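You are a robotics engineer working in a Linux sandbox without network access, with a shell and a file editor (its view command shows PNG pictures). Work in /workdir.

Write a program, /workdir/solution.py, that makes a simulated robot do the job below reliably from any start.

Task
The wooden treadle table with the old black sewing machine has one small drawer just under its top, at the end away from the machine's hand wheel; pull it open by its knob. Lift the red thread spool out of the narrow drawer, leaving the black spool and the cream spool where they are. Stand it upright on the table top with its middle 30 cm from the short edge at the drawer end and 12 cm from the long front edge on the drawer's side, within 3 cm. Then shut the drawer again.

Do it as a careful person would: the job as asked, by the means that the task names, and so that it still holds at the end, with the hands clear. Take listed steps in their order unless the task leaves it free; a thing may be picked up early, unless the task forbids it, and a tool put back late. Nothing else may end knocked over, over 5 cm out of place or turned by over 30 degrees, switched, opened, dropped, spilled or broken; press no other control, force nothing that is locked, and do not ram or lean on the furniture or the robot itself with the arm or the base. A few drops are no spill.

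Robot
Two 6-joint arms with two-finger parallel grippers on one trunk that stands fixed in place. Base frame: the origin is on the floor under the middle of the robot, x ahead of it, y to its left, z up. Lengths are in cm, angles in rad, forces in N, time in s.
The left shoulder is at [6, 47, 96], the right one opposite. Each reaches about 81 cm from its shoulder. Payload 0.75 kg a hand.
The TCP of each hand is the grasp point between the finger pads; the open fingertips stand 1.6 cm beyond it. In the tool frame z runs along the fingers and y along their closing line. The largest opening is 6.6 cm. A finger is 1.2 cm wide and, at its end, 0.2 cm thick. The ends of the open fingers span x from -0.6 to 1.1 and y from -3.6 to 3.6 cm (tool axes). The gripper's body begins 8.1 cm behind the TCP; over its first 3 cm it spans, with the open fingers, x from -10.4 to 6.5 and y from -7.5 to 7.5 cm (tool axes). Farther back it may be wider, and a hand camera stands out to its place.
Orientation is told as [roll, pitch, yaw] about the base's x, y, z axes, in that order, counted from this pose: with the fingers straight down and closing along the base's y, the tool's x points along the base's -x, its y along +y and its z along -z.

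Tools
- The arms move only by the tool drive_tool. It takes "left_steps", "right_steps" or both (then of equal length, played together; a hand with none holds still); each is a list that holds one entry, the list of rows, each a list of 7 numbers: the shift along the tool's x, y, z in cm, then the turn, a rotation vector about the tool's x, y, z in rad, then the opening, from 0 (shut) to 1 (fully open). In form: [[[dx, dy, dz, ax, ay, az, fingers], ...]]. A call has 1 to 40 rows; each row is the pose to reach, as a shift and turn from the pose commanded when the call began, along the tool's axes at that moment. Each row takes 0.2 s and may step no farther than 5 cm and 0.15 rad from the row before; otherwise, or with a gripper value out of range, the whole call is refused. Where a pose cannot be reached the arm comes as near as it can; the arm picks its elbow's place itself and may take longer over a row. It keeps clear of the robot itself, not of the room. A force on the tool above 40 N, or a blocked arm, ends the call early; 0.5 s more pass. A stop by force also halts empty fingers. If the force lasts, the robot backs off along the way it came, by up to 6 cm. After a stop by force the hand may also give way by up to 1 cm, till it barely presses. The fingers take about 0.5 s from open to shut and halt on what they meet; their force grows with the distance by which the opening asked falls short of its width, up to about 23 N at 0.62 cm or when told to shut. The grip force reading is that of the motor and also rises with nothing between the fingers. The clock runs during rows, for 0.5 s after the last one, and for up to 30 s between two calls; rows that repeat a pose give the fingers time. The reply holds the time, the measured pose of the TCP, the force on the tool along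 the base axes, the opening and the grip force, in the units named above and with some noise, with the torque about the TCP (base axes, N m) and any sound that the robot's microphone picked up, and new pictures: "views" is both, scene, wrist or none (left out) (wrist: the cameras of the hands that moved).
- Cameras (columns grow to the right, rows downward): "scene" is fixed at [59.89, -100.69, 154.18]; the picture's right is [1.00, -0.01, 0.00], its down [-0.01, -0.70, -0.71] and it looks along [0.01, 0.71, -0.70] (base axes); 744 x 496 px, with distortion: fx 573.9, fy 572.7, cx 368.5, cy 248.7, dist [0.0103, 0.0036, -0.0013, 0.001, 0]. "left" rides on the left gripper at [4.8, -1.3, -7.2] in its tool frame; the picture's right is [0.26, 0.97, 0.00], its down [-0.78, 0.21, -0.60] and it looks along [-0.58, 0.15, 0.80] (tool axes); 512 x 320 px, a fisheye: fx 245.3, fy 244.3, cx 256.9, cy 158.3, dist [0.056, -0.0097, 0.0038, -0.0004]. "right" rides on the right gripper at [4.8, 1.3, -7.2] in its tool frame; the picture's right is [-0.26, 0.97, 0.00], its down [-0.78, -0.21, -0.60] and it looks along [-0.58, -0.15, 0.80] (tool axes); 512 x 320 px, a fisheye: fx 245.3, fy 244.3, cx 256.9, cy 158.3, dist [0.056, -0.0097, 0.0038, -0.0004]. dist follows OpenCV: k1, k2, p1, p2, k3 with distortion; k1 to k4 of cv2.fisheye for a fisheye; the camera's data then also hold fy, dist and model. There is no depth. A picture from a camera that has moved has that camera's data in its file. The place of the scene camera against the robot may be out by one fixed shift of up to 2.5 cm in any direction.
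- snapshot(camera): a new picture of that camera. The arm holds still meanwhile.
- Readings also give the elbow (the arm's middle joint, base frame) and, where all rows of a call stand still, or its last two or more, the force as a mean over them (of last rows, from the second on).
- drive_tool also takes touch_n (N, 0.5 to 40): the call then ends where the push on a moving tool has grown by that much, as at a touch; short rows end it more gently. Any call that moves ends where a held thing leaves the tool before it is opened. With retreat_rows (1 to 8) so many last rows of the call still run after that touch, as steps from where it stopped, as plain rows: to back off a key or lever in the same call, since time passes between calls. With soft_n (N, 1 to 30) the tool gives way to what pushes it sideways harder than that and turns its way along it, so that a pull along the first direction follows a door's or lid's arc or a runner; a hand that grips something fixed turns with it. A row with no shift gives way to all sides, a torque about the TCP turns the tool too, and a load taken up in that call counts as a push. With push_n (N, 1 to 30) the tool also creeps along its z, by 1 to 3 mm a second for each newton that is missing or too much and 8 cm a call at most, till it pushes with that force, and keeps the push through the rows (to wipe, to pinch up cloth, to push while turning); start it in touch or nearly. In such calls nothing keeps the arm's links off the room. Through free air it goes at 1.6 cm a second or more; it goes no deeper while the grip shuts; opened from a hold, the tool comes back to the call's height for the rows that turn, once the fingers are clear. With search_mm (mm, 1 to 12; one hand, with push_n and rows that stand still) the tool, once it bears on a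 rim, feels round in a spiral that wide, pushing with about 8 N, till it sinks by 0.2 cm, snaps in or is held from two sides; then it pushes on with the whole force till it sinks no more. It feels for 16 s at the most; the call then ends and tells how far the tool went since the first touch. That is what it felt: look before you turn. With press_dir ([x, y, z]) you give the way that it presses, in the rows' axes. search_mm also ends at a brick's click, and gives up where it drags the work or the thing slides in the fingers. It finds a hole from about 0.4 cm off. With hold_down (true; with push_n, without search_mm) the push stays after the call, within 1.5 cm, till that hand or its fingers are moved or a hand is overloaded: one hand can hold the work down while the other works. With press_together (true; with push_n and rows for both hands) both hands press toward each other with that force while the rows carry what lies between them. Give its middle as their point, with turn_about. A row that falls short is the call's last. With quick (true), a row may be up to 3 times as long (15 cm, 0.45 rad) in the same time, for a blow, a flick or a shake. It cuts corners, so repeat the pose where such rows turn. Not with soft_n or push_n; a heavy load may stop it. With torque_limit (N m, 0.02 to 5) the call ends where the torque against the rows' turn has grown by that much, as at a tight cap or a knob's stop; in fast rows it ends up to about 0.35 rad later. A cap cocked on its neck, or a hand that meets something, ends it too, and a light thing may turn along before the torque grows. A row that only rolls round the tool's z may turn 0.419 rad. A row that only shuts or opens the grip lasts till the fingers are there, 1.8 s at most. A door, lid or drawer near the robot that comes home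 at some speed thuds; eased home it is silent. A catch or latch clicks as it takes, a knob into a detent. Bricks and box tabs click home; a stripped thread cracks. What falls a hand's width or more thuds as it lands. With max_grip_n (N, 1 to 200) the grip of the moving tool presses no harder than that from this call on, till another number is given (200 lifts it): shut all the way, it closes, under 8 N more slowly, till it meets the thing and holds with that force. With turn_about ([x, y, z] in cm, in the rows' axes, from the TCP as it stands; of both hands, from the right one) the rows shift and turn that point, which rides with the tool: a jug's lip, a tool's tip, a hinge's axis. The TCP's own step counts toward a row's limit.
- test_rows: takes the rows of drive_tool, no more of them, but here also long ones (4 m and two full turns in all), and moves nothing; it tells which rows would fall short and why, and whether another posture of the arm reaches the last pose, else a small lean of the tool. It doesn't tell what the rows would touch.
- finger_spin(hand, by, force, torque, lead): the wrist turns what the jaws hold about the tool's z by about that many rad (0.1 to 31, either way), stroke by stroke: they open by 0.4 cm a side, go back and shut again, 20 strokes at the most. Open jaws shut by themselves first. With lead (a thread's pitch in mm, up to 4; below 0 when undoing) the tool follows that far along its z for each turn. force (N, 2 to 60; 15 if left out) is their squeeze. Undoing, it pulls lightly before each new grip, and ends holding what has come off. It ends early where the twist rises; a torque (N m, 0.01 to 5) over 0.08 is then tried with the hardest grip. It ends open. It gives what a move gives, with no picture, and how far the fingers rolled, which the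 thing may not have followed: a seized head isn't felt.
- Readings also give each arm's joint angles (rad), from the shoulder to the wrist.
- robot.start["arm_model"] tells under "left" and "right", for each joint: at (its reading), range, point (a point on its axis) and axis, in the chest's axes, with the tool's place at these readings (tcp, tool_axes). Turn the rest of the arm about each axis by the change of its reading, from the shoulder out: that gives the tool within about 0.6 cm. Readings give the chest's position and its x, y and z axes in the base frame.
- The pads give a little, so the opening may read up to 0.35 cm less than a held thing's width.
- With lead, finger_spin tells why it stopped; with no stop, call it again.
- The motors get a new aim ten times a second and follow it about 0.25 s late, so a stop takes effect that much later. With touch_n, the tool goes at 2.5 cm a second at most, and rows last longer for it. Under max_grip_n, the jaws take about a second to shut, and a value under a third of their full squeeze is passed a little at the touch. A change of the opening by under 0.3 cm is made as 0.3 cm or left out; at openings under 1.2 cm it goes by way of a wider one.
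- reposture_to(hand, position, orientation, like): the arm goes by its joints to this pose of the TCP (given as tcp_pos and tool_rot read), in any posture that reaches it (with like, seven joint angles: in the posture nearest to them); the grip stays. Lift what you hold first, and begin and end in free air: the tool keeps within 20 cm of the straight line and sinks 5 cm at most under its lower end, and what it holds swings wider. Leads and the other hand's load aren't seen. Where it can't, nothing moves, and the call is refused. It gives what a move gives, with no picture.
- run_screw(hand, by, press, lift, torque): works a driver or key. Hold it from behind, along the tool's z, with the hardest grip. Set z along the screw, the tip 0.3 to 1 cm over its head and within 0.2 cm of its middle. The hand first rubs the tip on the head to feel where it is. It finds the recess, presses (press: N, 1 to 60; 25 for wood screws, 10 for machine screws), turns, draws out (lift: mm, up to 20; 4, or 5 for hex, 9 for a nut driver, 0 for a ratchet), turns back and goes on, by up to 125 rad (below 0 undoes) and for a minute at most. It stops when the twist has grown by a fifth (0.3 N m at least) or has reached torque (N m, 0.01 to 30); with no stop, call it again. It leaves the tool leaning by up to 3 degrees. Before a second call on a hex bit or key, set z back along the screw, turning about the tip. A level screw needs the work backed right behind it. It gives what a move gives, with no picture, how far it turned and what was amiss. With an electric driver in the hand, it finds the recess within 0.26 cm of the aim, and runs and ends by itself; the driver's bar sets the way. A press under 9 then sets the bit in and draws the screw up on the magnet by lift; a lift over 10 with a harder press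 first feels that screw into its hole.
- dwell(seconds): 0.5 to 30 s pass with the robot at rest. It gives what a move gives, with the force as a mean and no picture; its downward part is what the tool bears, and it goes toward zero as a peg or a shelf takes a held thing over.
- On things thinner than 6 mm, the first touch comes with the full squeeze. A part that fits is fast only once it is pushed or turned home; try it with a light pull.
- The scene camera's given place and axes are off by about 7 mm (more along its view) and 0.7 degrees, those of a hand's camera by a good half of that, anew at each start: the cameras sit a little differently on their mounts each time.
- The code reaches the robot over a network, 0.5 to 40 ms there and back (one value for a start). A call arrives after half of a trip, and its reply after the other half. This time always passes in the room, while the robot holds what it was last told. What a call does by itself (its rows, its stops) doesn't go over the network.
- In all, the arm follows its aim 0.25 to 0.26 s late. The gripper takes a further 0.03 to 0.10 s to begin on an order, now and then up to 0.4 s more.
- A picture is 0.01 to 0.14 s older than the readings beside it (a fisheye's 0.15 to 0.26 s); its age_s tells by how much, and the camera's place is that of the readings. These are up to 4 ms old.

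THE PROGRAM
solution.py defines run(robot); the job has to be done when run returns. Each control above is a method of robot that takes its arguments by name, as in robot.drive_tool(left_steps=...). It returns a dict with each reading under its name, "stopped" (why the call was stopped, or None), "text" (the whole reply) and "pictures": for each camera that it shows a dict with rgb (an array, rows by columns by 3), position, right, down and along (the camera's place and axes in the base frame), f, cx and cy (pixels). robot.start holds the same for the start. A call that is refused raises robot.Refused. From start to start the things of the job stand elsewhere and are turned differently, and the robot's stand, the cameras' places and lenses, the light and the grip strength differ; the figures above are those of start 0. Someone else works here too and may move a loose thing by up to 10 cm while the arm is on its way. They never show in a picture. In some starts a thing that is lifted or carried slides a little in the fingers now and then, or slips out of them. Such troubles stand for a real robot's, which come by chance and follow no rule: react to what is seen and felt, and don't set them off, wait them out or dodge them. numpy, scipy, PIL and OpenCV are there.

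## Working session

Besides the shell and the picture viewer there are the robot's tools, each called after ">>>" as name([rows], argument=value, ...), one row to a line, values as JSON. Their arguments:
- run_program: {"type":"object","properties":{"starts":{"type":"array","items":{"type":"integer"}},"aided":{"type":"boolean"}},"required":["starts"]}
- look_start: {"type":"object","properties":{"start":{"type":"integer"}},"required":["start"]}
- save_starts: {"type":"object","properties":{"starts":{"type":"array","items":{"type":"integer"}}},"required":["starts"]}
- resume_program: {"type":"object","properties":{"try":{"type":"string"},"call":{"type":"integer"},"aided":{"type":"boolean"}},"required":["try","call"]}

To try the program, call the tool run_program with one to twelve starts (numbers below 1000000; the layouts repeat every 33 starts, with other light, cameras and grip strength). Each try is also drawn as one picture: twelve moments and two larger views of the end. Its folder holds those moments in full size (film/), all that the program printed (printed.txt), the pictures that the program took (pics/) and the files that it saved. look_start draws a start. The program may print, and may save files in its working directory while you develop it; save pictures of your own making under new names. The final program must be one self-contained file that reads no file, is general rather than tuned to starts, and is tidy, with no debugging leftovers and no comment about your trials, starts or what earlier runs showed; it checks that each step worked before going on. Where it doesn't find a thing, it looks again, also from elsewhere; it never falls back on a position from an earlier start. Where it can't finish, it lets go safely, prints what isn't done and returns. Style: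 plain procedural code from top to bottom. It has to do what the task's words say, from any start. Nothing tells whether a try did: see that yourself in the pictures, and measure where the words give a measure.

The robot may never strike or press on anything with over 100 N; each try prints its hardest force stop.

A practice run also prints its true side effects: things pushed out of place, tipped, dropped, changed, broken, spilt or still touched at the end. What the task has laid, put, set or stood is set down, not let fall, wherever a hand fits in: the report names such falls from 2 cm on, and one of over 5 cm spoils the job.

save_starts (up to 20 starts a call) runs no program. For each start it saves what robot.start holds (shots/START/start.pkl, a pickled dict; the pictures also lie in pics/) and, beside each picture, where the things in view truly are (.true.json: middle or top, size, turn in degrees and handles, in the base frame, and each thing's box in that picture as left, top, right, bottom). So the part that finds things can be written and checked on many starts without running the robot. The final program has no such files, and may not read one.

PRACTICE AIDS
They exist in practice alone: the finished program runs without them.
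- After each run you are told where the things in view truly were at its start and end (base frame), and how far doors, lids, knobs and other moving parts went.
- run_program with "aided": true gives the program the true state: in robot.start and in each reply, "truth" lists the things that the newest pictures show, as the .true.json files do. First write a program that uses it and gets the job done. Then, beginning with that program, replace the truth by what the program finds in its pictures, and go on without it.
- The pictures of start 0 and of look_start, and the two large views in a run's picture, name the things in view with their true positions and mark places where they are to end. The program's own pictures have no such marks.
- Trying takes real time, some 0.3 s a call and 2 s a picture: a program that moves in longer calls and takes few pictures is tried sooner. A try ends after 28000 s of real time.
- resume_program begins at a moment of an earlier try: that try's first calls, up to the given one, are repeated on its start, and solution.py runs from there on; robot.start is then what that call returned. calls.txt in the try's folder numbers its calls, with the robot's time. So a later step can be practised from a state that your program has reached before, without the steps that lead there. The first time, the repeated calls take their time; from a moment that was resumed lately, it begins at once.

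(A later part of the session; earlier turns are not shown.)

```bash
cd /workdir && ./full.sh; wc -l src/*.py solution.py; cat full.sh rs.sh; cat src/a_base.py src/b_arm.py
```

```text
   107 src/a_base.py
   118 src/b_arm.py
   131 src/c_shape.py
   228 src/d_see.py
   121 src/d_spools.py
   371 src/e_move.py
   347 src/f_spool.py
   164 src/f_stroke.py
    75 src/g_job.py
    37 src/z_dev.py
  1699 solution.py
  3398 total
./mk.sh src/f_spool.py src/f_stroke.py src/g_job.py
#!/bin/bash
echo "CASE=('$1',$2); ARGS=${3:-4}; FRESH=${4:-0}" > case.py; ./mk.sh src/f_spool.py src/f_stroke.py src/g_job.py ${5:-e9.py} case.py
"""Take the red spool out of the treadle table's drawer, stand it on the top and shut the drawer.

Lengths are in cm. The table's frame has its origin at the top's front corner at the drawer end,
u runs into the table, v along the front edge (away from the table) and w up.
A pose is a pair (position, rotation matrix).
"""
from contextlib import suppress
from functools import partial

import cv2
import numpy as np
from scipy.ndimage import grey_dilation, map_coordinates
from scipy.spatial.transform import Rotation

HANDS = ('left', 'right')
UP = np.array([0.0, 0.0, 1.0])
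DOWNWARD = np.diag([-1.0, 1.0, -1.0])

# The table, its drawer (when shut) and a spool.
TABLE_HEIGHT, TABLE_DEPTH, TABLE_LENGTH, TOP_THICKNESS = 76.0, 44.0, 76.0, 2.0
VENEER_INSET = 0.69
DRAWER_V, DRAWER_TRAVEL = -11.38, 22.5
KNOB, KNOB_RADIUS = np.array([-0.2, DRAWER_V, -7.45]), 1.1
PANEL = np.array([[1.86, DRAWER_V - 5.72, -10.35], [2.8, DRAWER_V + 5.72, -2.3]])
WALL_OUTER, WALL_INNER, WALL_TOP, WALL_BOTTOM, DRAWER_FLOOR = 5.07, 4.57, -4.03, -9.82, -9.3
DRAWER_FRONT, DRAWER_BACK = 3.44, 31.0
SPOOL_RADIUS, THREAD_RADIUS, SPOOL_HEIGHT = 1.6, 1.4, 5.0
STANDING_LEVEL = DRAWER_FLOOR + SPOOL_HEIGHT / 2
GOAL = np.array([12.0, -30.0])


# ---------------------------------------------------------------- poses and cameras

def unit(v):
    v = np.asarray(v, float)
    return v / (np.linalg.norm(v, axis=-1, keepdims=True) + 1e-12)


def turn(vector):
    return Rotation.from_rotvec(vector).as_matrix()


def turn_of(matrix):
    return Rotation.from_matrix(matrix).as_rotvec()


def chain(a, b):
    return a[0] + a[1] @ b[0], a[1] @ b[1]


def inverse(a):
    return -a[1].T @ a[0], a[1].T


def nudge(pose, x):
    return pose[0] + x[:3], turn(x[3:6]) @ pose[1]


def carry(pose, points):
    return pose[0] + np.asarray(points, float) @ pose[1].T


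def attitude(heading, pitch=0.0, roll=0.0, spin=0.0):
    """Fingers leaning by pitch toward the heading and by roll to the left of it, spun about themselves (degrees)."""
    heading, pitch, roll, spin = [np.radians(angle)[..., None] for angle in (heading, pitch, roll, spin)]
    return turn(heading * UP) @ turn(roll * [1, 0, 0]) @ turn(pitch * [0, -1, 0]) @ DOWNWARD @ turn(spin * UP)


def camera_pose(pic):
    axes = np.array([pic['right'], pic['down'], pic['along']], float).T
    return np.array(pic['position'], float), Rotation.from_matrix(axes).as_matrix()


def pixels(pic, eye, points):
    """Where points show in a picture taken from the pose eye."""
    c = (np.asarray(points, float) - eye[0]) @ eye[1]
    k = pic['dist']
    if pic['model'] == 'fisheye':
        r = np.hypot(c[..., 0], c[..., 1]) + 1e-9
        t = np.minimum(np.arctan2(r, c[..., 2]), 1.6)
        s = t * (1 + t**2 * (k[0] + t**2 * (k[1] + t**2 * (k[2] + t**2 * k[3])))) / r
        x, y = c[..., 0] * s, c[..., 1] * s
    else:
        depth = np.maximum(c[..., 2], 1e-3)
        a, b = c[..., 0] / depth, c[..., 1] / depth
        q = np.minimum(a * a + b * b, 2.0)
        s = 1 + q * (k[0] + q * (k[1] + q * k[4]))
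        x = a * s + 2 * k[2] * a * b + k[3] * (q + 2 * a * a)
        y = b * s + 2 * k[3] * a * b + k[2] * (q + 2 * b * b)
    return np.stack([pic['cx'] + pic['f'] * x, pic['cy'] + pic['fy'] * y], -1)


def in_picture(pic, uv, border=3):
    height, width = pic['rgb'].shape[:2]
    return ((uv > border) & (uv < [width - 1 - border, height - 1 - border])).all(-1)


def sample(image, uv):
    grid = uv.reshape(uv.shape[0], -1, 2).astype(np.float32)
    values = cv2.remap(image, grid[..., 0], grid[..., 1], cv2.INTER_LINEAR, borderMode=cv2.BORDER_REPLICATE)
    return values.reshape(uv.shape[:-1] + image.shape[2:])


def ramp(value, low, high):
    return np.clip((value - low) / (high - low), 0, 1)


# ---------------------------------------------------------------- the arms

SHOULDER = {'left': np.array([6.0, 47.0, 96.0]), 'right': np.array([6.0, -47.0, 96.0])}
UPPER_ARM, ELBOW_BEND, FOREARM, HAND_LENGTH = 30.585, 0.196, 30.0, 20.0
JOINT_SIGNS = {'left': np.array([-1, 1, 1, -1, 1, -1]), 'right': np.ones(6)}
LINK_TO_TOOL = np.array([[0.0, 0, 1], [0, 1, 0], [-1, 0, 0]])
FULL_OPENING = 6.6
# How far each joint trails its command when it falls (first row) and rises, in rad.
USUAL_LAG = np.array([[-0.003, -0.027, -0.009, -0.003, -0.004, -0.003],
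                      [0.003, 0.008, 0.007, 0.003, 0.004, 0.003]])


class Unfinished(Exception):
    """A step of the job that could not be done."""


def forward(name, joints):
    """The tool's pose in the base frame for joint angles (or rows of them)."""
    joints = np.asarray(joints)
    upper = joints[..., 1] + ELBOW_BEND - np.pi / 2
    lower = upper + joints[..., 2] - ELBOW_BEND
    upper_arm = Rotation.from_euler('ZY', np.stack([joints[..., 0], upper], -1)).as_matrix()
    forearm = Rotation.from_euler('ZY', np.stack([joints[..., 0], lower], -1)).as_matrix()
    axes = forearm @ Rotation.from_euler('XYX', joints[..., 3:]).as_matrix() @ LINK_TO_TOOL
    return SHOULDER[name] + UPPER_ARM * upper_arm[..., 0] + FOREARM * forearm[..., 0] + HAND_LENGTH * axes[..., 2], axes


def joints_for(name, pose):
    """Joint angles for a tool pose (or rows of them) in the base frame, and the reach to spare."""
    wrist = pose[0] - HAND_LENGTH * pose[1][..., 2] - SHOULDER[name]
    span = np.linalg.norm(wrist, axis=-1)
    reach = np.clip(span, 5, UPPER_ARM + FOREARM - 0.3)
    bearing, dip = np.arctan2(wrist[..., 1], wrist[..., 0]), -np.arcsin(wrist[..., 2] / span)
    upper = dip - np.arccos((UPPER_ARM**2 + reach**2 - FOREARM**2) / (2 * UPPER_ARM * reach))
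    lower = dip + np.arccos((FOREARM**2 + reach**2 - UPPER_ARM**2) / (2 * FOREARM * reach))
    forearm = Rotation.from_euler('ZY', np.stack([bearing, lower], -1)).as_matrix()
    hand = Rotation.from_matrix(np.swapaxes(forearm, -1, -2) @ pose[1] @ LINK_TO_TOOL.T).as_euler('XYX')
    arm = np.stack([bearing, upper - ELBOW_BEND + np.pi / 2, lower - upper + ELBOW_BEND], -1)
    return np.concatenate([arm, hand], -1), UPPER_ARM + FOREARM - span


def take_readings(arm, reply):
    name = arm['name']
    axes = Rotation.from_euler('xyz', reply[name + '_tool_rot']).as_matrix() @ DOWNWARD
    arm['read'] = np.array(reply[name + '_tcp_pos'], float), axes
    arm['joints'] = np.delete(reply[name + '_joint angles'], 2) * JOINT_SIGNS[name]
    arm['width'] = reply[name + '_gripper_width']
    arm['force'] = np.array(reply[name + '_ft_force'], float)  # DEV


def anchor(robot, arm, reply):
    """Rows count from the commanded pose, so make that a known one: the pose read in this reply."""
    name = arm['name']
    take_readings(arm, reply)
    arm['command'], arm['lead'] = arm['read'], np.zeros(6)
    with suppress(robot.Refused):
        take_readings(arm, robot.reposture_to(hand=name, position=reply[name + '_tcp_pos'],
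                                              orientation=reply[name + '_tool_rot'],
                                              like=reply[name + '_joint angles']))


def difference(a, b):
    return np.r_[a[0] - b[0], turn_of(a[1] @ b[1].T)]


def between(a, b, step=3.0, swing=0.09):
    """Poses along the straight way from a to b, without a."""
    way = difference(b, a)
    count = int(max(1, np.ceil(np.linalg.norm(way[:3]) / step), np.ceil(np.linalg.norm(way[3:]) / swing)))
    return [nudge(a, way * (i + 1) / count) for i in range(count)]


def send(robot, arm, commands):
    """One call through these commanded poses. Returns why it ended short of them, or None."""
    rows = []
    for command in commands:
        shift, axes = chain(inverse(arm['command']), command)
        rows.append([*shift.tolist(), *turn_of(axes).tolist(), arm['opening'] / FULL_OPENING])
    reply = robot.drive_tool(**{arm['name'] + '_steps': [rows]})
    take_readings(arm, reply)
    arm['command'] = commands[-1]
    short = [text for key, text in reply.items() if 'out of reach' in key]
    if reply['stopped']:
        arm['command'], arm['lead'] = arm['read'], np.zeros(6)
    elif short:
        note('SHORT', short)  # DEV
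        anchor(robot, arm, reply)
    return reply['stopped'] or (short[0] if short else None)


def follow(robot, arm, path, learn=3.0):
    """Lead the joints' readings through these rows of angles, commanding each joint ahead by its lag.

    Returns why the move was stopped, or None. A miss of less than learn, or a joint that goes too far,
    is put down to the lags and updates them.
    """
    joints, run_up, commands = arm['joints'], np.zeros(6), []
    for after in path:
        change, joints = after - joints, after
        run_up = np.where(change * run_up > 0, run_up + change, change)
        arm['lead'] = np.where(abs(run_up) > 0.001, np.where(run_up > 0, arm['lag'][1], arm['lag'][0]), arm['lead'])
        last = commands[-1] if commands else arm['command']
        commands += between(last, forward(arm['name'], joints + arm['lead']), 4.8, 0.14)
    commands.append(commands[-1])
    for first in range(0, len(commands), 40):
        stopped = send(robot, arm, commands[first:first + 40])
        if stopped:
            return stopped
    short = joints - arm['joints']
    lagging = (np.linalg.norm(forward(arm['name'], joints)[0] - arm['read'][0]) < learn) | (short * run_up < 0)
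    if learn and abs(short).max() < 0.05:
        for j in np.flatnonzero(lagging & (abs(run_up) > 0.001)):
            side = int(run_up[j] > 0)
            arm['lag'][side, j] = np.clip(arm['lag'][side, j] + 0.8 * short[j],
                                          USUAL_LAG[side, j] - 0.03, USUAL_LAG[side, j] + 0.03)
    return None
```

```bash
cd /workdir && cat src/c_shape.py src/f_stroke.py
```

```text
# ---------------------------------------------------------------- shapes and room to move

# A finger's cross-sections: tool z, least and greatest x, and its inner and outer face from the pad.
FINGER_SECTIONS = np.array([[-8.1, -2.2, 2.2, 0.8, 2.8], [-6.2, -2.2, 2.2, 0.75, 2.8], [-5.5, -2.75, 2.65, 0.65, 2.85],
                            [-4.5, -2.6, 2.6, 0.55, 2.8], [-3.5, -2.2, 1.9, 0.45, 2.6], [1.6, -0.2, 0.8, 0.0, 0.28]])
FINGERTIP = np.array([0.3, 0.0, 1.6])
PLATFORM = np.array([[-25.0, -60.5, 78.0], [18.0, 60.5, 83.6]])
TOP = np.array([[0.05, -TABLE_LENGTH, -TOP_THICKNESS], [TABLE_DEPTH, 0.0, 0.0]])
MACHINE = np.array([[23.0, -68.0, 0.0], [41.0, -19.0, 28.0]])


def finger_points():
    points = []
    for z in np.r_[np.arange(1.6, -6, -0.45), -6.6, -7.3, -8.1]:
        low, high, inner, outer = [np.interp(z, FINGER_SECTIONS[:, 0], FINGER_SECTIONS[:, i]) for i in range(1, 5)]
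        points += [(x, y, z) for x in np.linspace(low, high, 3 if z > -1.5 else 4) for y in (inner, outer)]
    return np.array(points)


def box_edge_points(low, high, step=1.5):
    ticks = [np.linspace(a, b, int(np.ceil((b - a) / step)) + 1) for a, b in zip(low, high)]
    grid = np.stack(np.meshgrid(*ticks, indexing='ij'), -1).reshape(-1, 3)
    return grid[(np.isclose(grid, low) | np.isclose(grid, high)).sum(1) >= 2]


def body_points(side):
    return np.vstack([box_edge_points((-2.3, -7.55, -11.0), (2.3, 7.55, -8.1)),
                      box_edge_points((-10.6, -2.3, -13.5), (-4.5, 2.3, -9.2), 2.3),
                      box_edge_points((4.1, 1.5 * side - 1.1, -9.1), (6.5, 1.5 * side + 1.1, -6.6)),
                      box_edge_points((-2.6, -2.6, -22.0), (2.6, 2.6, -10.0), 2.6)])


FINGER = finger_points()
BODY = {'left': body_points(-1), 'right': body_points(1)}


def hand_points(name, opening):
    """Points on the hand's surface at this opening, or at each of several."""
    finger = FINGER + np.multiply.outer(opening, [[0, 0.5, 0]])
    body = np.broadcast_to(BODY[name], finger.shape[:-2] + BODY[name].shape)
    return np.concatenate([finger, finger * [1, -1, 1], body], -2)


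def gap_from(*beyond):
    """Signed distance from how far a point is beyond each of a body's square faces."""
    return np.sqrt(sum(np.maximum(b, 0)**2 for b in beyond)) + np.minimum(np.maximum.reduce(beyond), 0)


def box_gap(points, box):
    return gap_from(*[abs(points[..., i] - float(low + high) / 2) - float(high - low) / 2
                      for i, (low, high) in enumerate(box.T)])


def drawer_boxes(pulled, spread=0.0):
    """Panel, front wall, side walls and bottom; spread thickens the side walls outward."""
    v, outer = DRAWER_V, WALL_OUTER + spread
    boxes = np.array([PANEL,
                      [[PANEL[1, 0], v - WALL_OUTER, WALL_BOTTOM], [DRAWER_FRONT, v + WALL_OUTER, WALL_TOP]],
                      [[PANEL[1, 0], v + WALL_INNER, WALL_BOTTOM], [DRAWER_BACK, v + outer, WALL_TOP]],
                      [[PANEL[1, 0], v - outer, WALL_BOTTOM], [DRAWER_BACK, v - WALL_INNER, WALL_TOP]],
                      [[PANEL[1, 0], v - outer, WALL_BOTTOM - spread], [DRAWER_BACK, v + outer, DRAWER_FLOOR]]])
    return boxes - [pulled, 0, 0]


def level_way(heading):
    return attitude(heading) @ [-1.0, 0, 0]


def heading_of(way):
    return np.degrees(np.arctan2(way[..., 1], way[..., 0]))


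def upright(axis):
    return abs(axis[2]) > 0.7


def half_height(axis):
    return SPOOL_HEIGHT / 2 if upright(axis) else SPOOL_RADIUS


def spool_gap(points, spool):
    """A spool is its middle and the direction of its axis."""
    offset = [points[..., i] - float(spool[0][i]) for i in range(3)]
    along = sum(offset[i] * float(spool[1][i]) for i in range(3))
    side = np.sqrt(np.maximum(sum(part**2 for part in offset) - along**2, 0))
    return gap_from(side - SPOOL_RADIUS, abs(along) - SPOOL_HEIGHT / 2)


def spool_points(spool, radius=SPOOL_RADIUS, levels=(-2.5, -1.2, 0, 1.2, 2.5)):
    middle, axis = spool
    across = unit(np.cross(axis, (0.6, 0.7, 0.4)))
    ring = turn(np.linspace(0, 2 * np.pi, 12, endpoint=False)[:, None] * axis) @ across
    return np.vstack([middle + level * axis + radius * ring for level in levels])


def room_gap(world, points, lid=False):
    """Distance of each set of points from the furniture; with lid the drawer counts as full."""
    points, boxes = points.astype(np.float32), drawer_boxes(world['pulled'], 2.0)
    if lid:
        boxes[-1, :, 1], boxes[-1, 1, 2] = (DRAWER_V - WALL_OUTER, DRAWER_V + WALL_OUTER), WALL_TOP
    rounded = ((TOP + [[0.5], [-0.5]], 0.5), (np.array([KNOB, KNOB]) - [world['pulled'], 0, 0], KNOB_RADIUS))
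    gaps = [box_gap(points, box).min(-1) - radius for box, radius in rounded]
    return np.min(gaps + [box_gap(points, box).min(-1) for box in (MACHINE, *boxes)], axis=0)


def spools_gap(points, spools):
    points = points.astype(np.float32)
    return np.min([np.full(points.shape[:-2], 99.0)] + [spool_gap(points, spool).min(-1) for spool in spools], axis=0)


def spread_out(poses, points):
    """Points of the tool at each of these stacked poses."""
    return poses[0][:, None] + points @ np.swapaxes(poses[1], 1, 2)


def platform_gap(name, joints):
    """How far the hand and the forearm are from the robot's own platform."""
    poses = forward(name, joints)
    wrist = poses[0] - HAND_LENGTH * poses[1][..., 2]
    forearm = forward(name, joints * [1, 1, 1, 0, 0, 0])[1][..., 2]
    gaps = [box_gap(wrist - back * forearm, PLATFORM) - radius for back, radius in ((0, 3.0), (4, 3.2), (8, 4.2))]
    return np.min([box_gap(spread_out(poses, BODY[name]), PLATFORM).min(-1), *gaps], axis=0)


def joint_slack(joints):
    """How far joint angles are from their ends and from a stretched elbow or wrist, roughly in cm."""
    _, shoulder, elbow, twist, bend, spin = joints.T
    return np.min([15 * (1.2 - shoulder), 6 * (elbow - 0.4), 10 * (bend - 0.17), 10 * (2.17 - bend),
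                   6 * (3.0 - abs(twist)), 6 * (3.0 - abs(spin))], axis=0)


# ---------------------------------------------------------------- coaxing the spool out of a tight place

LANE = WALL_INNER - SPOOL_RADIUS
FLAT_PITCH = 65.5
OPEN_FINGERS = np.vstack([(FINGER + [0, FULL_OPENING / 2, 0]) * [1, side, 1] for side in (-1, 1)])


def walls(world):
    """The side walls and the front wall: the way to each, and how far that way a spool's middle can be."""
    return np.array([[0, 1, 0, LANE + DRAWER_V], [0, -1, 0, LANE - DRAWER_V],
                     [-1, 0, 0, world['pulled'] - DRAWER_FRONT - SPOOL_RADIUS]])


def wall_gap(wall, middles):
    return wall[3] - middles @ wall[:3]


def crowding(world, middles):
    """The gap that a spool standing at each of these places has to the other spools."""
    gaps = [np.linalg.norm((middles - other[0])[..., :2], axis=-1) - 2 * SPOOL_RADIUS for other in world['others']]
    return np.min([np.full(middles.shape[:-1], 9.0), *gaps], axis=0)


def prospects(world):
    """A function that rates places in the drawer: by the most open place to be reached from there, less the way."""
    step, front = 0.25, DRAWER_FRONT + SPOOL_RADIUS - world['pulled']
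    ticks = np.arange(front - 1, 9.0, step), DRAWER_V + np.arange(-LANE, LANE + step, step)
    places = np.stack(np.meshgrid(*ticks, [STANDING_LEVEL], indexing='ij'), -1)[:, :, 0]
    u, beside, crowd = places[..., 0], LANE - abs(places[..., 1] - DRAWER_V), crowding(world, places)
    lengthwise = ramp(-u, 3, 7) * ramp(u - front, 0, 4)
    openness = 10 * np.minimum(np.minimum(beside + 1.2 * lengthwise, 2), np.minimum(0.3 - 0.6 * u, 0.7 * crowd))
    costs, rating = step * np.array([[4, 3, 4], [2.5, 0, 2.5], [1.6, 1, 1.6]]), openness
    for _ in range(len(u)):
        rating = np.maximum(rating, grey_dilation(rating, structure=-costs) - 2 * np.maximum(0.3 - crowd, 0))
    return lambda middles: map_coordinates(rating, (middles - places[0, 0]).T[:2] / step, order=1, mode='nearest')


def lower_tip(axes):
    """The outer edge of the lower one of the open fingertips, for each of these stacked axes."""
    return FINGERTIP - np.outer(np.sign(axes[:, 2, 1]), [0, FULL_OPENING / 2 + FINGER_SECTIONS[-1, 4], 0])


def stroke_stops(axes, tips, heading, slope):
    """The tool's positions for these places of the lower fingertip, with the ways in and out under the top's edge."""
    outward = -attitude(heading, 90 - slope)[..., 2]
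    mouths = [tip + np.clip(tip[:, :1] + 1.5, 2, 10) * outward for tip in (tips[0], tips[-1])]
    stands = [backed_off((mouth, axes), 3.0)[0] for mouth in mouths]
    return placing(lower_tip(axes), axes, [stands[0], mouths[0], *tips, mouths[1], stands[1]])[0]


def hook_stroke(spool, rows):
    """The lower finger's sloping back is laid on the spool's far rim and draws it along.

    Like roll_stroke it returns the tool's axes, its stops, the way to press, the spool's end and the stroke's worth.
    """
    heading, pitch, spin, over, lift, slope, veer, length = rows.T
    axes, dip = attitude(heading, pitch, 0, spin), over * np.tan(np.radians(FLAT_PITCH - pitch))
    touch = spool[0] + (SPOOL_RADIUS + over)[:, None] * level_way(heading) + np.outer(SPOOL_HEIGHT / 2 - dip, UP)
    drag = -length[:, None] * level_way(heading + veer)
    tips = [touch + np.outer(dip + lift, UP), touch, touch + drag / 2, touch + drag, touch + drag + np.outer(dip + 0.7, UP)]
    worth = 0.4 * ramp(FLAT_PITCH - pitch, 2, 10) + 0.4 * ramp(over, 0, 0.9) + 0.3 * lift - (veer / 50)**2 - 0.6
    return axes, stroke_stops(axes, tips, heading, slope), -0.45 * UP, spool[0] + drag, worth


def roll_stroke(wall, lengthwise, spool, rows):
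    """The lower fingertip presses the spool to a wall and rolls it along that."""
    heading, pitch, spin, depth, behind, length, aside, slope, veer = rows.T
    axes, toward, gap = attitude(heading, pitch, 0, spin), wall[:3], wall_gap(wall, spool[0])
    points = spread_out(placing(lower_tip(axes), axes, -np.outer(depth, UP)), OPEN_FINGERS)
    points[np.linalg.norm(points[..., :2], axis=-1) > 4.5] = 9.0
    tips, worth = [], 0.6 * ramp(depth, 0.7, 1.25) + 0.8 * ramp(aside, 0.1, 0.6) - 0.3 * max(gap - 0.8, 0) - 1.3
    for rolled in (0 * length, length / 2, length, length + 0.35):
        along = points @ lengthwise + (rolled - behind)[:, None]
        reach = np.where(abs(along) < SPOOL_RADIUS, points @ toward + np.sqrt(abs(SPOOL_RADIUS**2 - along**2)), -9)
        # Only the finger's inner edge, which is every other point, bites, and only well below the spool's rim.
        biting, touching = np.where(points[..., 2] < -0.45, reach, -9)[:, ::2], np.where(points[..., 2] < 0, reach, -9)
        ahead = along[np.arange(len(rows)), 2 * biting.argmax(1)]
        worth -= 2 * np.maximum(touching.max(1) - biting.max(1) - 0.08, 0) + 2 * np.maximum(abs(ahead + 0.4) - 0.8, 0)
        shift = np.c_[2 * rolled - behind, gap - biting.max(1), SPOOL_HEIGHT / 2 - depth]
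        tips.append(spool[0] + shift @ [lengthwise, toward, UP])
    tips = [tips[0] - np.outer(gap + aside, toward), *tips[:3], tips[2] - np.outer(aside, toward) + 0.5 * UP]
    end = spool[0] + gap * toward + np.outer(length, lengthwise)
    return axes, stroke_stops(axes, tips, heading + veer, slope), 0.85 * toward, end, worth


def stroke_room(world, arm, axes, stops, press):
    """The least room that the hand has along each stroke, and the arm's ease.

    The fingertips may brush another spool a little toward its wall; the rest of the hand keeps well clear.
    """
    local, others, gaps = hand_points(arm['name'], FULL_OPENING), world['others'], []
    hand, at_tip, at_body = local @ np.swapaxes(axes, 1, 2), local[:, 2] > -2.5, local[:, 2] < -6
    brushed = [(middle + [0, np.copysign(min(LANE - abs(middle[1] - DRAWER_V), 0.6), middle[1] - DRAWER_V), 0], axis)
               for middle, axis in others]
    for index in (0, 1, 1.35, 1.7, 2, 3, 3.5, 4, 4.5, 5, 6, 6.25, 6.5, 7):
        first, share = int(index), index % 1
        points = hand + (stops[first] + share * (stops[first + 1] - stops[first]))[:, None]
        points += 0.4 * (3 <= index <= 5) * press * [1, 1, 0]
        gaps += [room_gap(world, points) + 0.1, spools_gap(points[:, at_tip], brushed) + 0.2,
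                 spools_gap(points[:, ~at_tip], others), spools_gap(points[:, at_body], others) - 0.45]
        if index <= 2:
            gaps.append(spools_gap(points, [world['red']]) - 0.1)
    return np.min(gaps, axis=0), np.min([arm_ease(world, arm, (stops[i], axes)) for i in (0, 3, 5, 8)], axis=0)


def plan_stroke(world, arm):
    """The best stroke for this arm: its merit, its room, its gain, its kind and its row of figures."""
    red, rating, best = world['red'], prospects(world), (-np.inf,)
    hook = [(0.3, 1.2), (0.05, 0.6), (3, 45), (-28, 28), (1, 8)]
    roll = [(0.7, 1.8), (0, 1.8), (0.6, 1.8), (0.15, 0.8)]
    choices = [(hook_stroke, [(-45, 45), (35, 62), (spin, spin), *hook]) for spin in (-90, 90)]
    for wall in walls(world):
        ways = np.cross(UP, wall[:3]) * [[1], [-1]]
        kind = partial(roll_stroke, wall, ways[np.argmax(rating(red[0] + 1.2 * ways))])
        for side in (-1, 1) if wall_gap(wall, red[0]) < 2 else ():
            flat = [(-45, 45), (50, 80), (90 * side - 20, 90 * side + 20), *roll, (0, 30), (-20, 20)]
            steep = [(-120, 120), (-30, 30), (5 * side - 4, 5 * side + 4), *roll, (70, 90), (0, 0)]
            choices.append((kind, flat if red[0][0] > -3 else steep))
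    for kind, bounds in choices:
        def merit(rows):
            axes, stops, press, end, worth = kind(red, rows)
            room, ease = stroke_room(world, arm, axes, stops, press)
            bump = np.min([crowding(world, red[0] + share * (end - red[0])) - 0.3 for share in (0.25, 0.5, 0.75, 1)]
                          + [wall_gap(wall, end) for wall in walls(world)], axis=0)
            gain = rating(end) - rating(red[0][None])
            worth += 0.35 * np.log(np.maximum(gain, 0) + 0.2) + 0.5 * np.minimum(gain, 0) + np.minimum(bump, 0)
            worth += np.interp(room, (-5, 0, 0.3, 1), (-20, 0, 0.5, 0.8))
            return worth + np.minimum(1.5 * ease - 0.7, 0.12 * np.minimum(ease, 1.5) - 0.15)

        row, value = search(merit, bounds, 32)
        axes, stops, press, end, worth = kind(red, row[None])
        room, ease = stroke_room(world, arm, axes, stops, press)
        note('coax plan', arm['name'], len(row), value, 'room', room[0], 'ease', ease[0], 'worth', worth[0], 'end', end[0, :2] - [0, DRAWER_V], row)  # DEV
        if value > best[0]:
            best = value, min(room[0], ease[0]), rating(end)[0] - rating(red[0][None])[0], kind, row
    return best


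def stroke(robot, world, arm, kind, row):
    def stop(index, pressed=False):
        axes, stops, press, _, _ = kind(world['red'], row[None])
        return stops[index, 0] + pressed * press, axes[0]

    arm['opening'] = FULL_OPENING
    if not unchanged(world, approach(robot, world, arm, stop(0))):
        return
    go(robot, world, arm, [stop(1)], 1.0)
    way_out = [stop(1), stop(0)]
    if unchanged(world, look(robot, world, arm)) and feel_toward(robot, world, arm, stop(2), 0.7, 0.5):
        dev_truth(robot, world, arm, 'beside')  # DEV
        go(robot, world, arm, [stop(3, True)], 0.2, 0)
        note('  pressed', tool_pose(world, arm)[0] - stop(3, True)[0], arm['force'])  # DEV
        dev_truth(robot, world, arm, 'pressed')  # DEV
        for index in (4, 5):
            follow(robot, arm, readings_for(world, arm, way_through(stop(index - 1, True), [stop(index, True)], 0.25)), 0)
            note('  dragged', tool_pose(world, arm)[0] - stop(index, True)[0], arm['force'])  # DEV
            dev_truth(robot, world, arm, 'dragged')  # DEV
        go(robot, world, arm, [stop(6)], 0.3)
        way_out = [stop(7), stop(8)]
        world['red'] = kind(world['red'], row[None])[3][0], UP
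    go(robot, world, arm, way_out, 0.7)
    dev_truth(robot, world, arm, 'out')  # DEV
```

```bash
cd /workdir && cat src/g_job.py src/z_dev.py
```

```text
# ---------------------------------------------------------------- the job

def move_drawer(robot, world, target):
    for _ in range(6):
        if abs(world['pulled'] - target) < 0.4:
            return
        slide_drawer(robot, world, target)
    raise Unfinished('the drawer did not go all the way')


def best_plan(world, plan):
    """The better of the two arms' plans: the arm's name, the room that the plan has, and its other parts."""
    plans = {name: plan(world, arm) for name, arm in world['arms'].items()}
    name = max(plans, key=lambda name: plans[name][0] + 0.1 * (name == world['working']))
    return name, *plans[name][1:]


def bring_spool(robot, world):
    """Look for the red spool and coax or carry it on, till it is seen to stand at its place."""
    wanted_room = 0.3
    for _ in range(20):
        find_red(robot, world)
        dev_mark(world)  # DEV
        middle, axis = red = world['red']
        if on_top(red) and upright(axis) and np.linalg.norm(middle[:2] - GOAL) < 2:
            return
        in_drawer = upright(axis) and not on_top(red)
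        name, room, row = (None, -1, None) if in_drawer and middle[0] > 1.5 else best_plan(world, plan_pinch)
        if in_drawer and room < wanted_room:
            if world['pulled'] < DRAWER_TRAVEL - 0.6:
                move_drawer(robot, world, DRAWER_TRAVEL)
                continue
            stroking, leeway, gain, kind, figures = best_plan(world, plan_stroke)
            note('coax choice', stroking, leeway, gain, figures)  # DEV
            if gain > 0.3 and leeway > (0 if room > 0 else -0.3):
                stroke(robot, world, use_arm(robot, world, stroking), kind, figures)
                continue
        if room < -0.2:
            raise Unfinished('there is no room to take the red spool')
        arm = use_arm(robot, world, name)
        if pinch(robot, world, arm, row):
            stand_spool(robot, world, arm)
        else:
            wanted_room += 0.15
    raise Unfinished('the red spool did not get to its place')


def run(robot):
    world = {'pulled': 0.0, 'others': [], 'red': None, 'working': None,
             'state': np.zeros(len(FIRST_DOUBT)), 'covariance': np.diag(FIRST_DOUBT**2),
             'arms': {name: new_arm(robot, name) for name in HANDS}}
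    steps_left = ['open the drawer', 'stand the red spool at its place', 'shut the drawer']
    try:
        dev_truth(robot, world, None, '')  # DEV
        locate_table(robot, world)
        move_drawer(robot, world, DRAWER_TRAVEL)
        steps_left.pop(0)
        bring_spool(robot, world)
        steps_left.pop(0)
        world['others'] = []
        move_drawer(robot, world, 0.0)
        steps_left = ['make sure that the red spool is still at its place']
        bring_spool(robot, world)
        print('Done: the red spool stands at its place and the drawer is shut.')
    except (Unfinished, robot.Refused) as reason:
        print(f"Stopped because {reason}. Not done: {'; '.join(steps_left)}.")
    if world['working']:
        arm = world['arms'][world['working']]
        with suppress(robot.Refused):
            if arm['held']:
                set_down(robot, world, arm)
            set_fingers(robot, arm, FULL_OPENING)
            park(robot, arm)




import pickle as _pk
class _Rec:
    def __init__(s, robot): s._r=robot; s.start=robot.start; s.Refused=robot.Refused; s.log=[('start',{},robot.start)]
    def __getattr__(s,n):
        def f(*a,**k):
            r=getattr(s._r,n)(*a,**k); s.log.append((n,k,r)); _S['last']=r; _S['n']=len(s.log)-1
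            if r.get('truth'): _S['truth']=r['truth']
            return r
        return f
_S={'n':0,'notes':[],'data':[]}
def note(*a): _S['notes'].append(f"[{_S['n']}] "+' '.join(str(np.round(x,2).tolist()) if isinstance(x,(np.ndarray,float,np.floating)) else str(x) for x in a))
def keep(**k): _S['data'].append(dict(k,n=_S['n']))
_run=run
def run(robot):
    rec=_Rec(robot); _S['truth']=robot.start.get('truth')
    try: _run(rec)
    except BaseException:
        import traceback; note(traceback.format_exc()); raise
    finally:
        _pk.dump((rec.log,_S['data']),open('log.pkl','wb')); open('notes.txt','w').write('\n'.join(_S['notes'])+'\n')
def dev_truth(robot, world, arm, label):
    if 'truth' not in robot.start: return
    for t in robot.start['truth']:
        if t['name'] == 'treadle table top' and 'T' not in world:
            Rt = turn(np.radians(t['yaw'] + 90) * UP); world['T'] = np.array(t['top']) + Rt @ [-21.75, 37.96, 0], Rt
    if arm is None or 'T' not in world: return
    r = robot.snapshot(camera=arm['name']); o, Rt = world['T']
    found = [np.r_[(np.array(t['centre']) - o) @ Rt, t['tilt'], t['yaw']] for t in r['truth'] if 'spool' in t['name']]
    found.sort(key=lambda f: np.linalg.norm(f[:3] - tool_pose(world, arm)[0]))
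    note('TRUE', label, *found[:1], 'tip', carry(tool_pose(world, arm), FINGERTIP), *(['low', carry(tool_pose(world, arm), lower_tip(tool_pose(world, arm)[1][None])[0])] if 'lower_tip' in globals() else []))
    return found
def dev_mark(world):
    _S.setdefault('marks', {})[_S['n']] = _pk.dumps(world); _pk.dump(_S['marks'], open('marks.pkl', 'wb')); note('mark')
def dev_resume(run, n):
    return _pk.loads(_pk.load(open('/workdir/runs/' + run + '/marks.pkl', 'rb'))[n])
```

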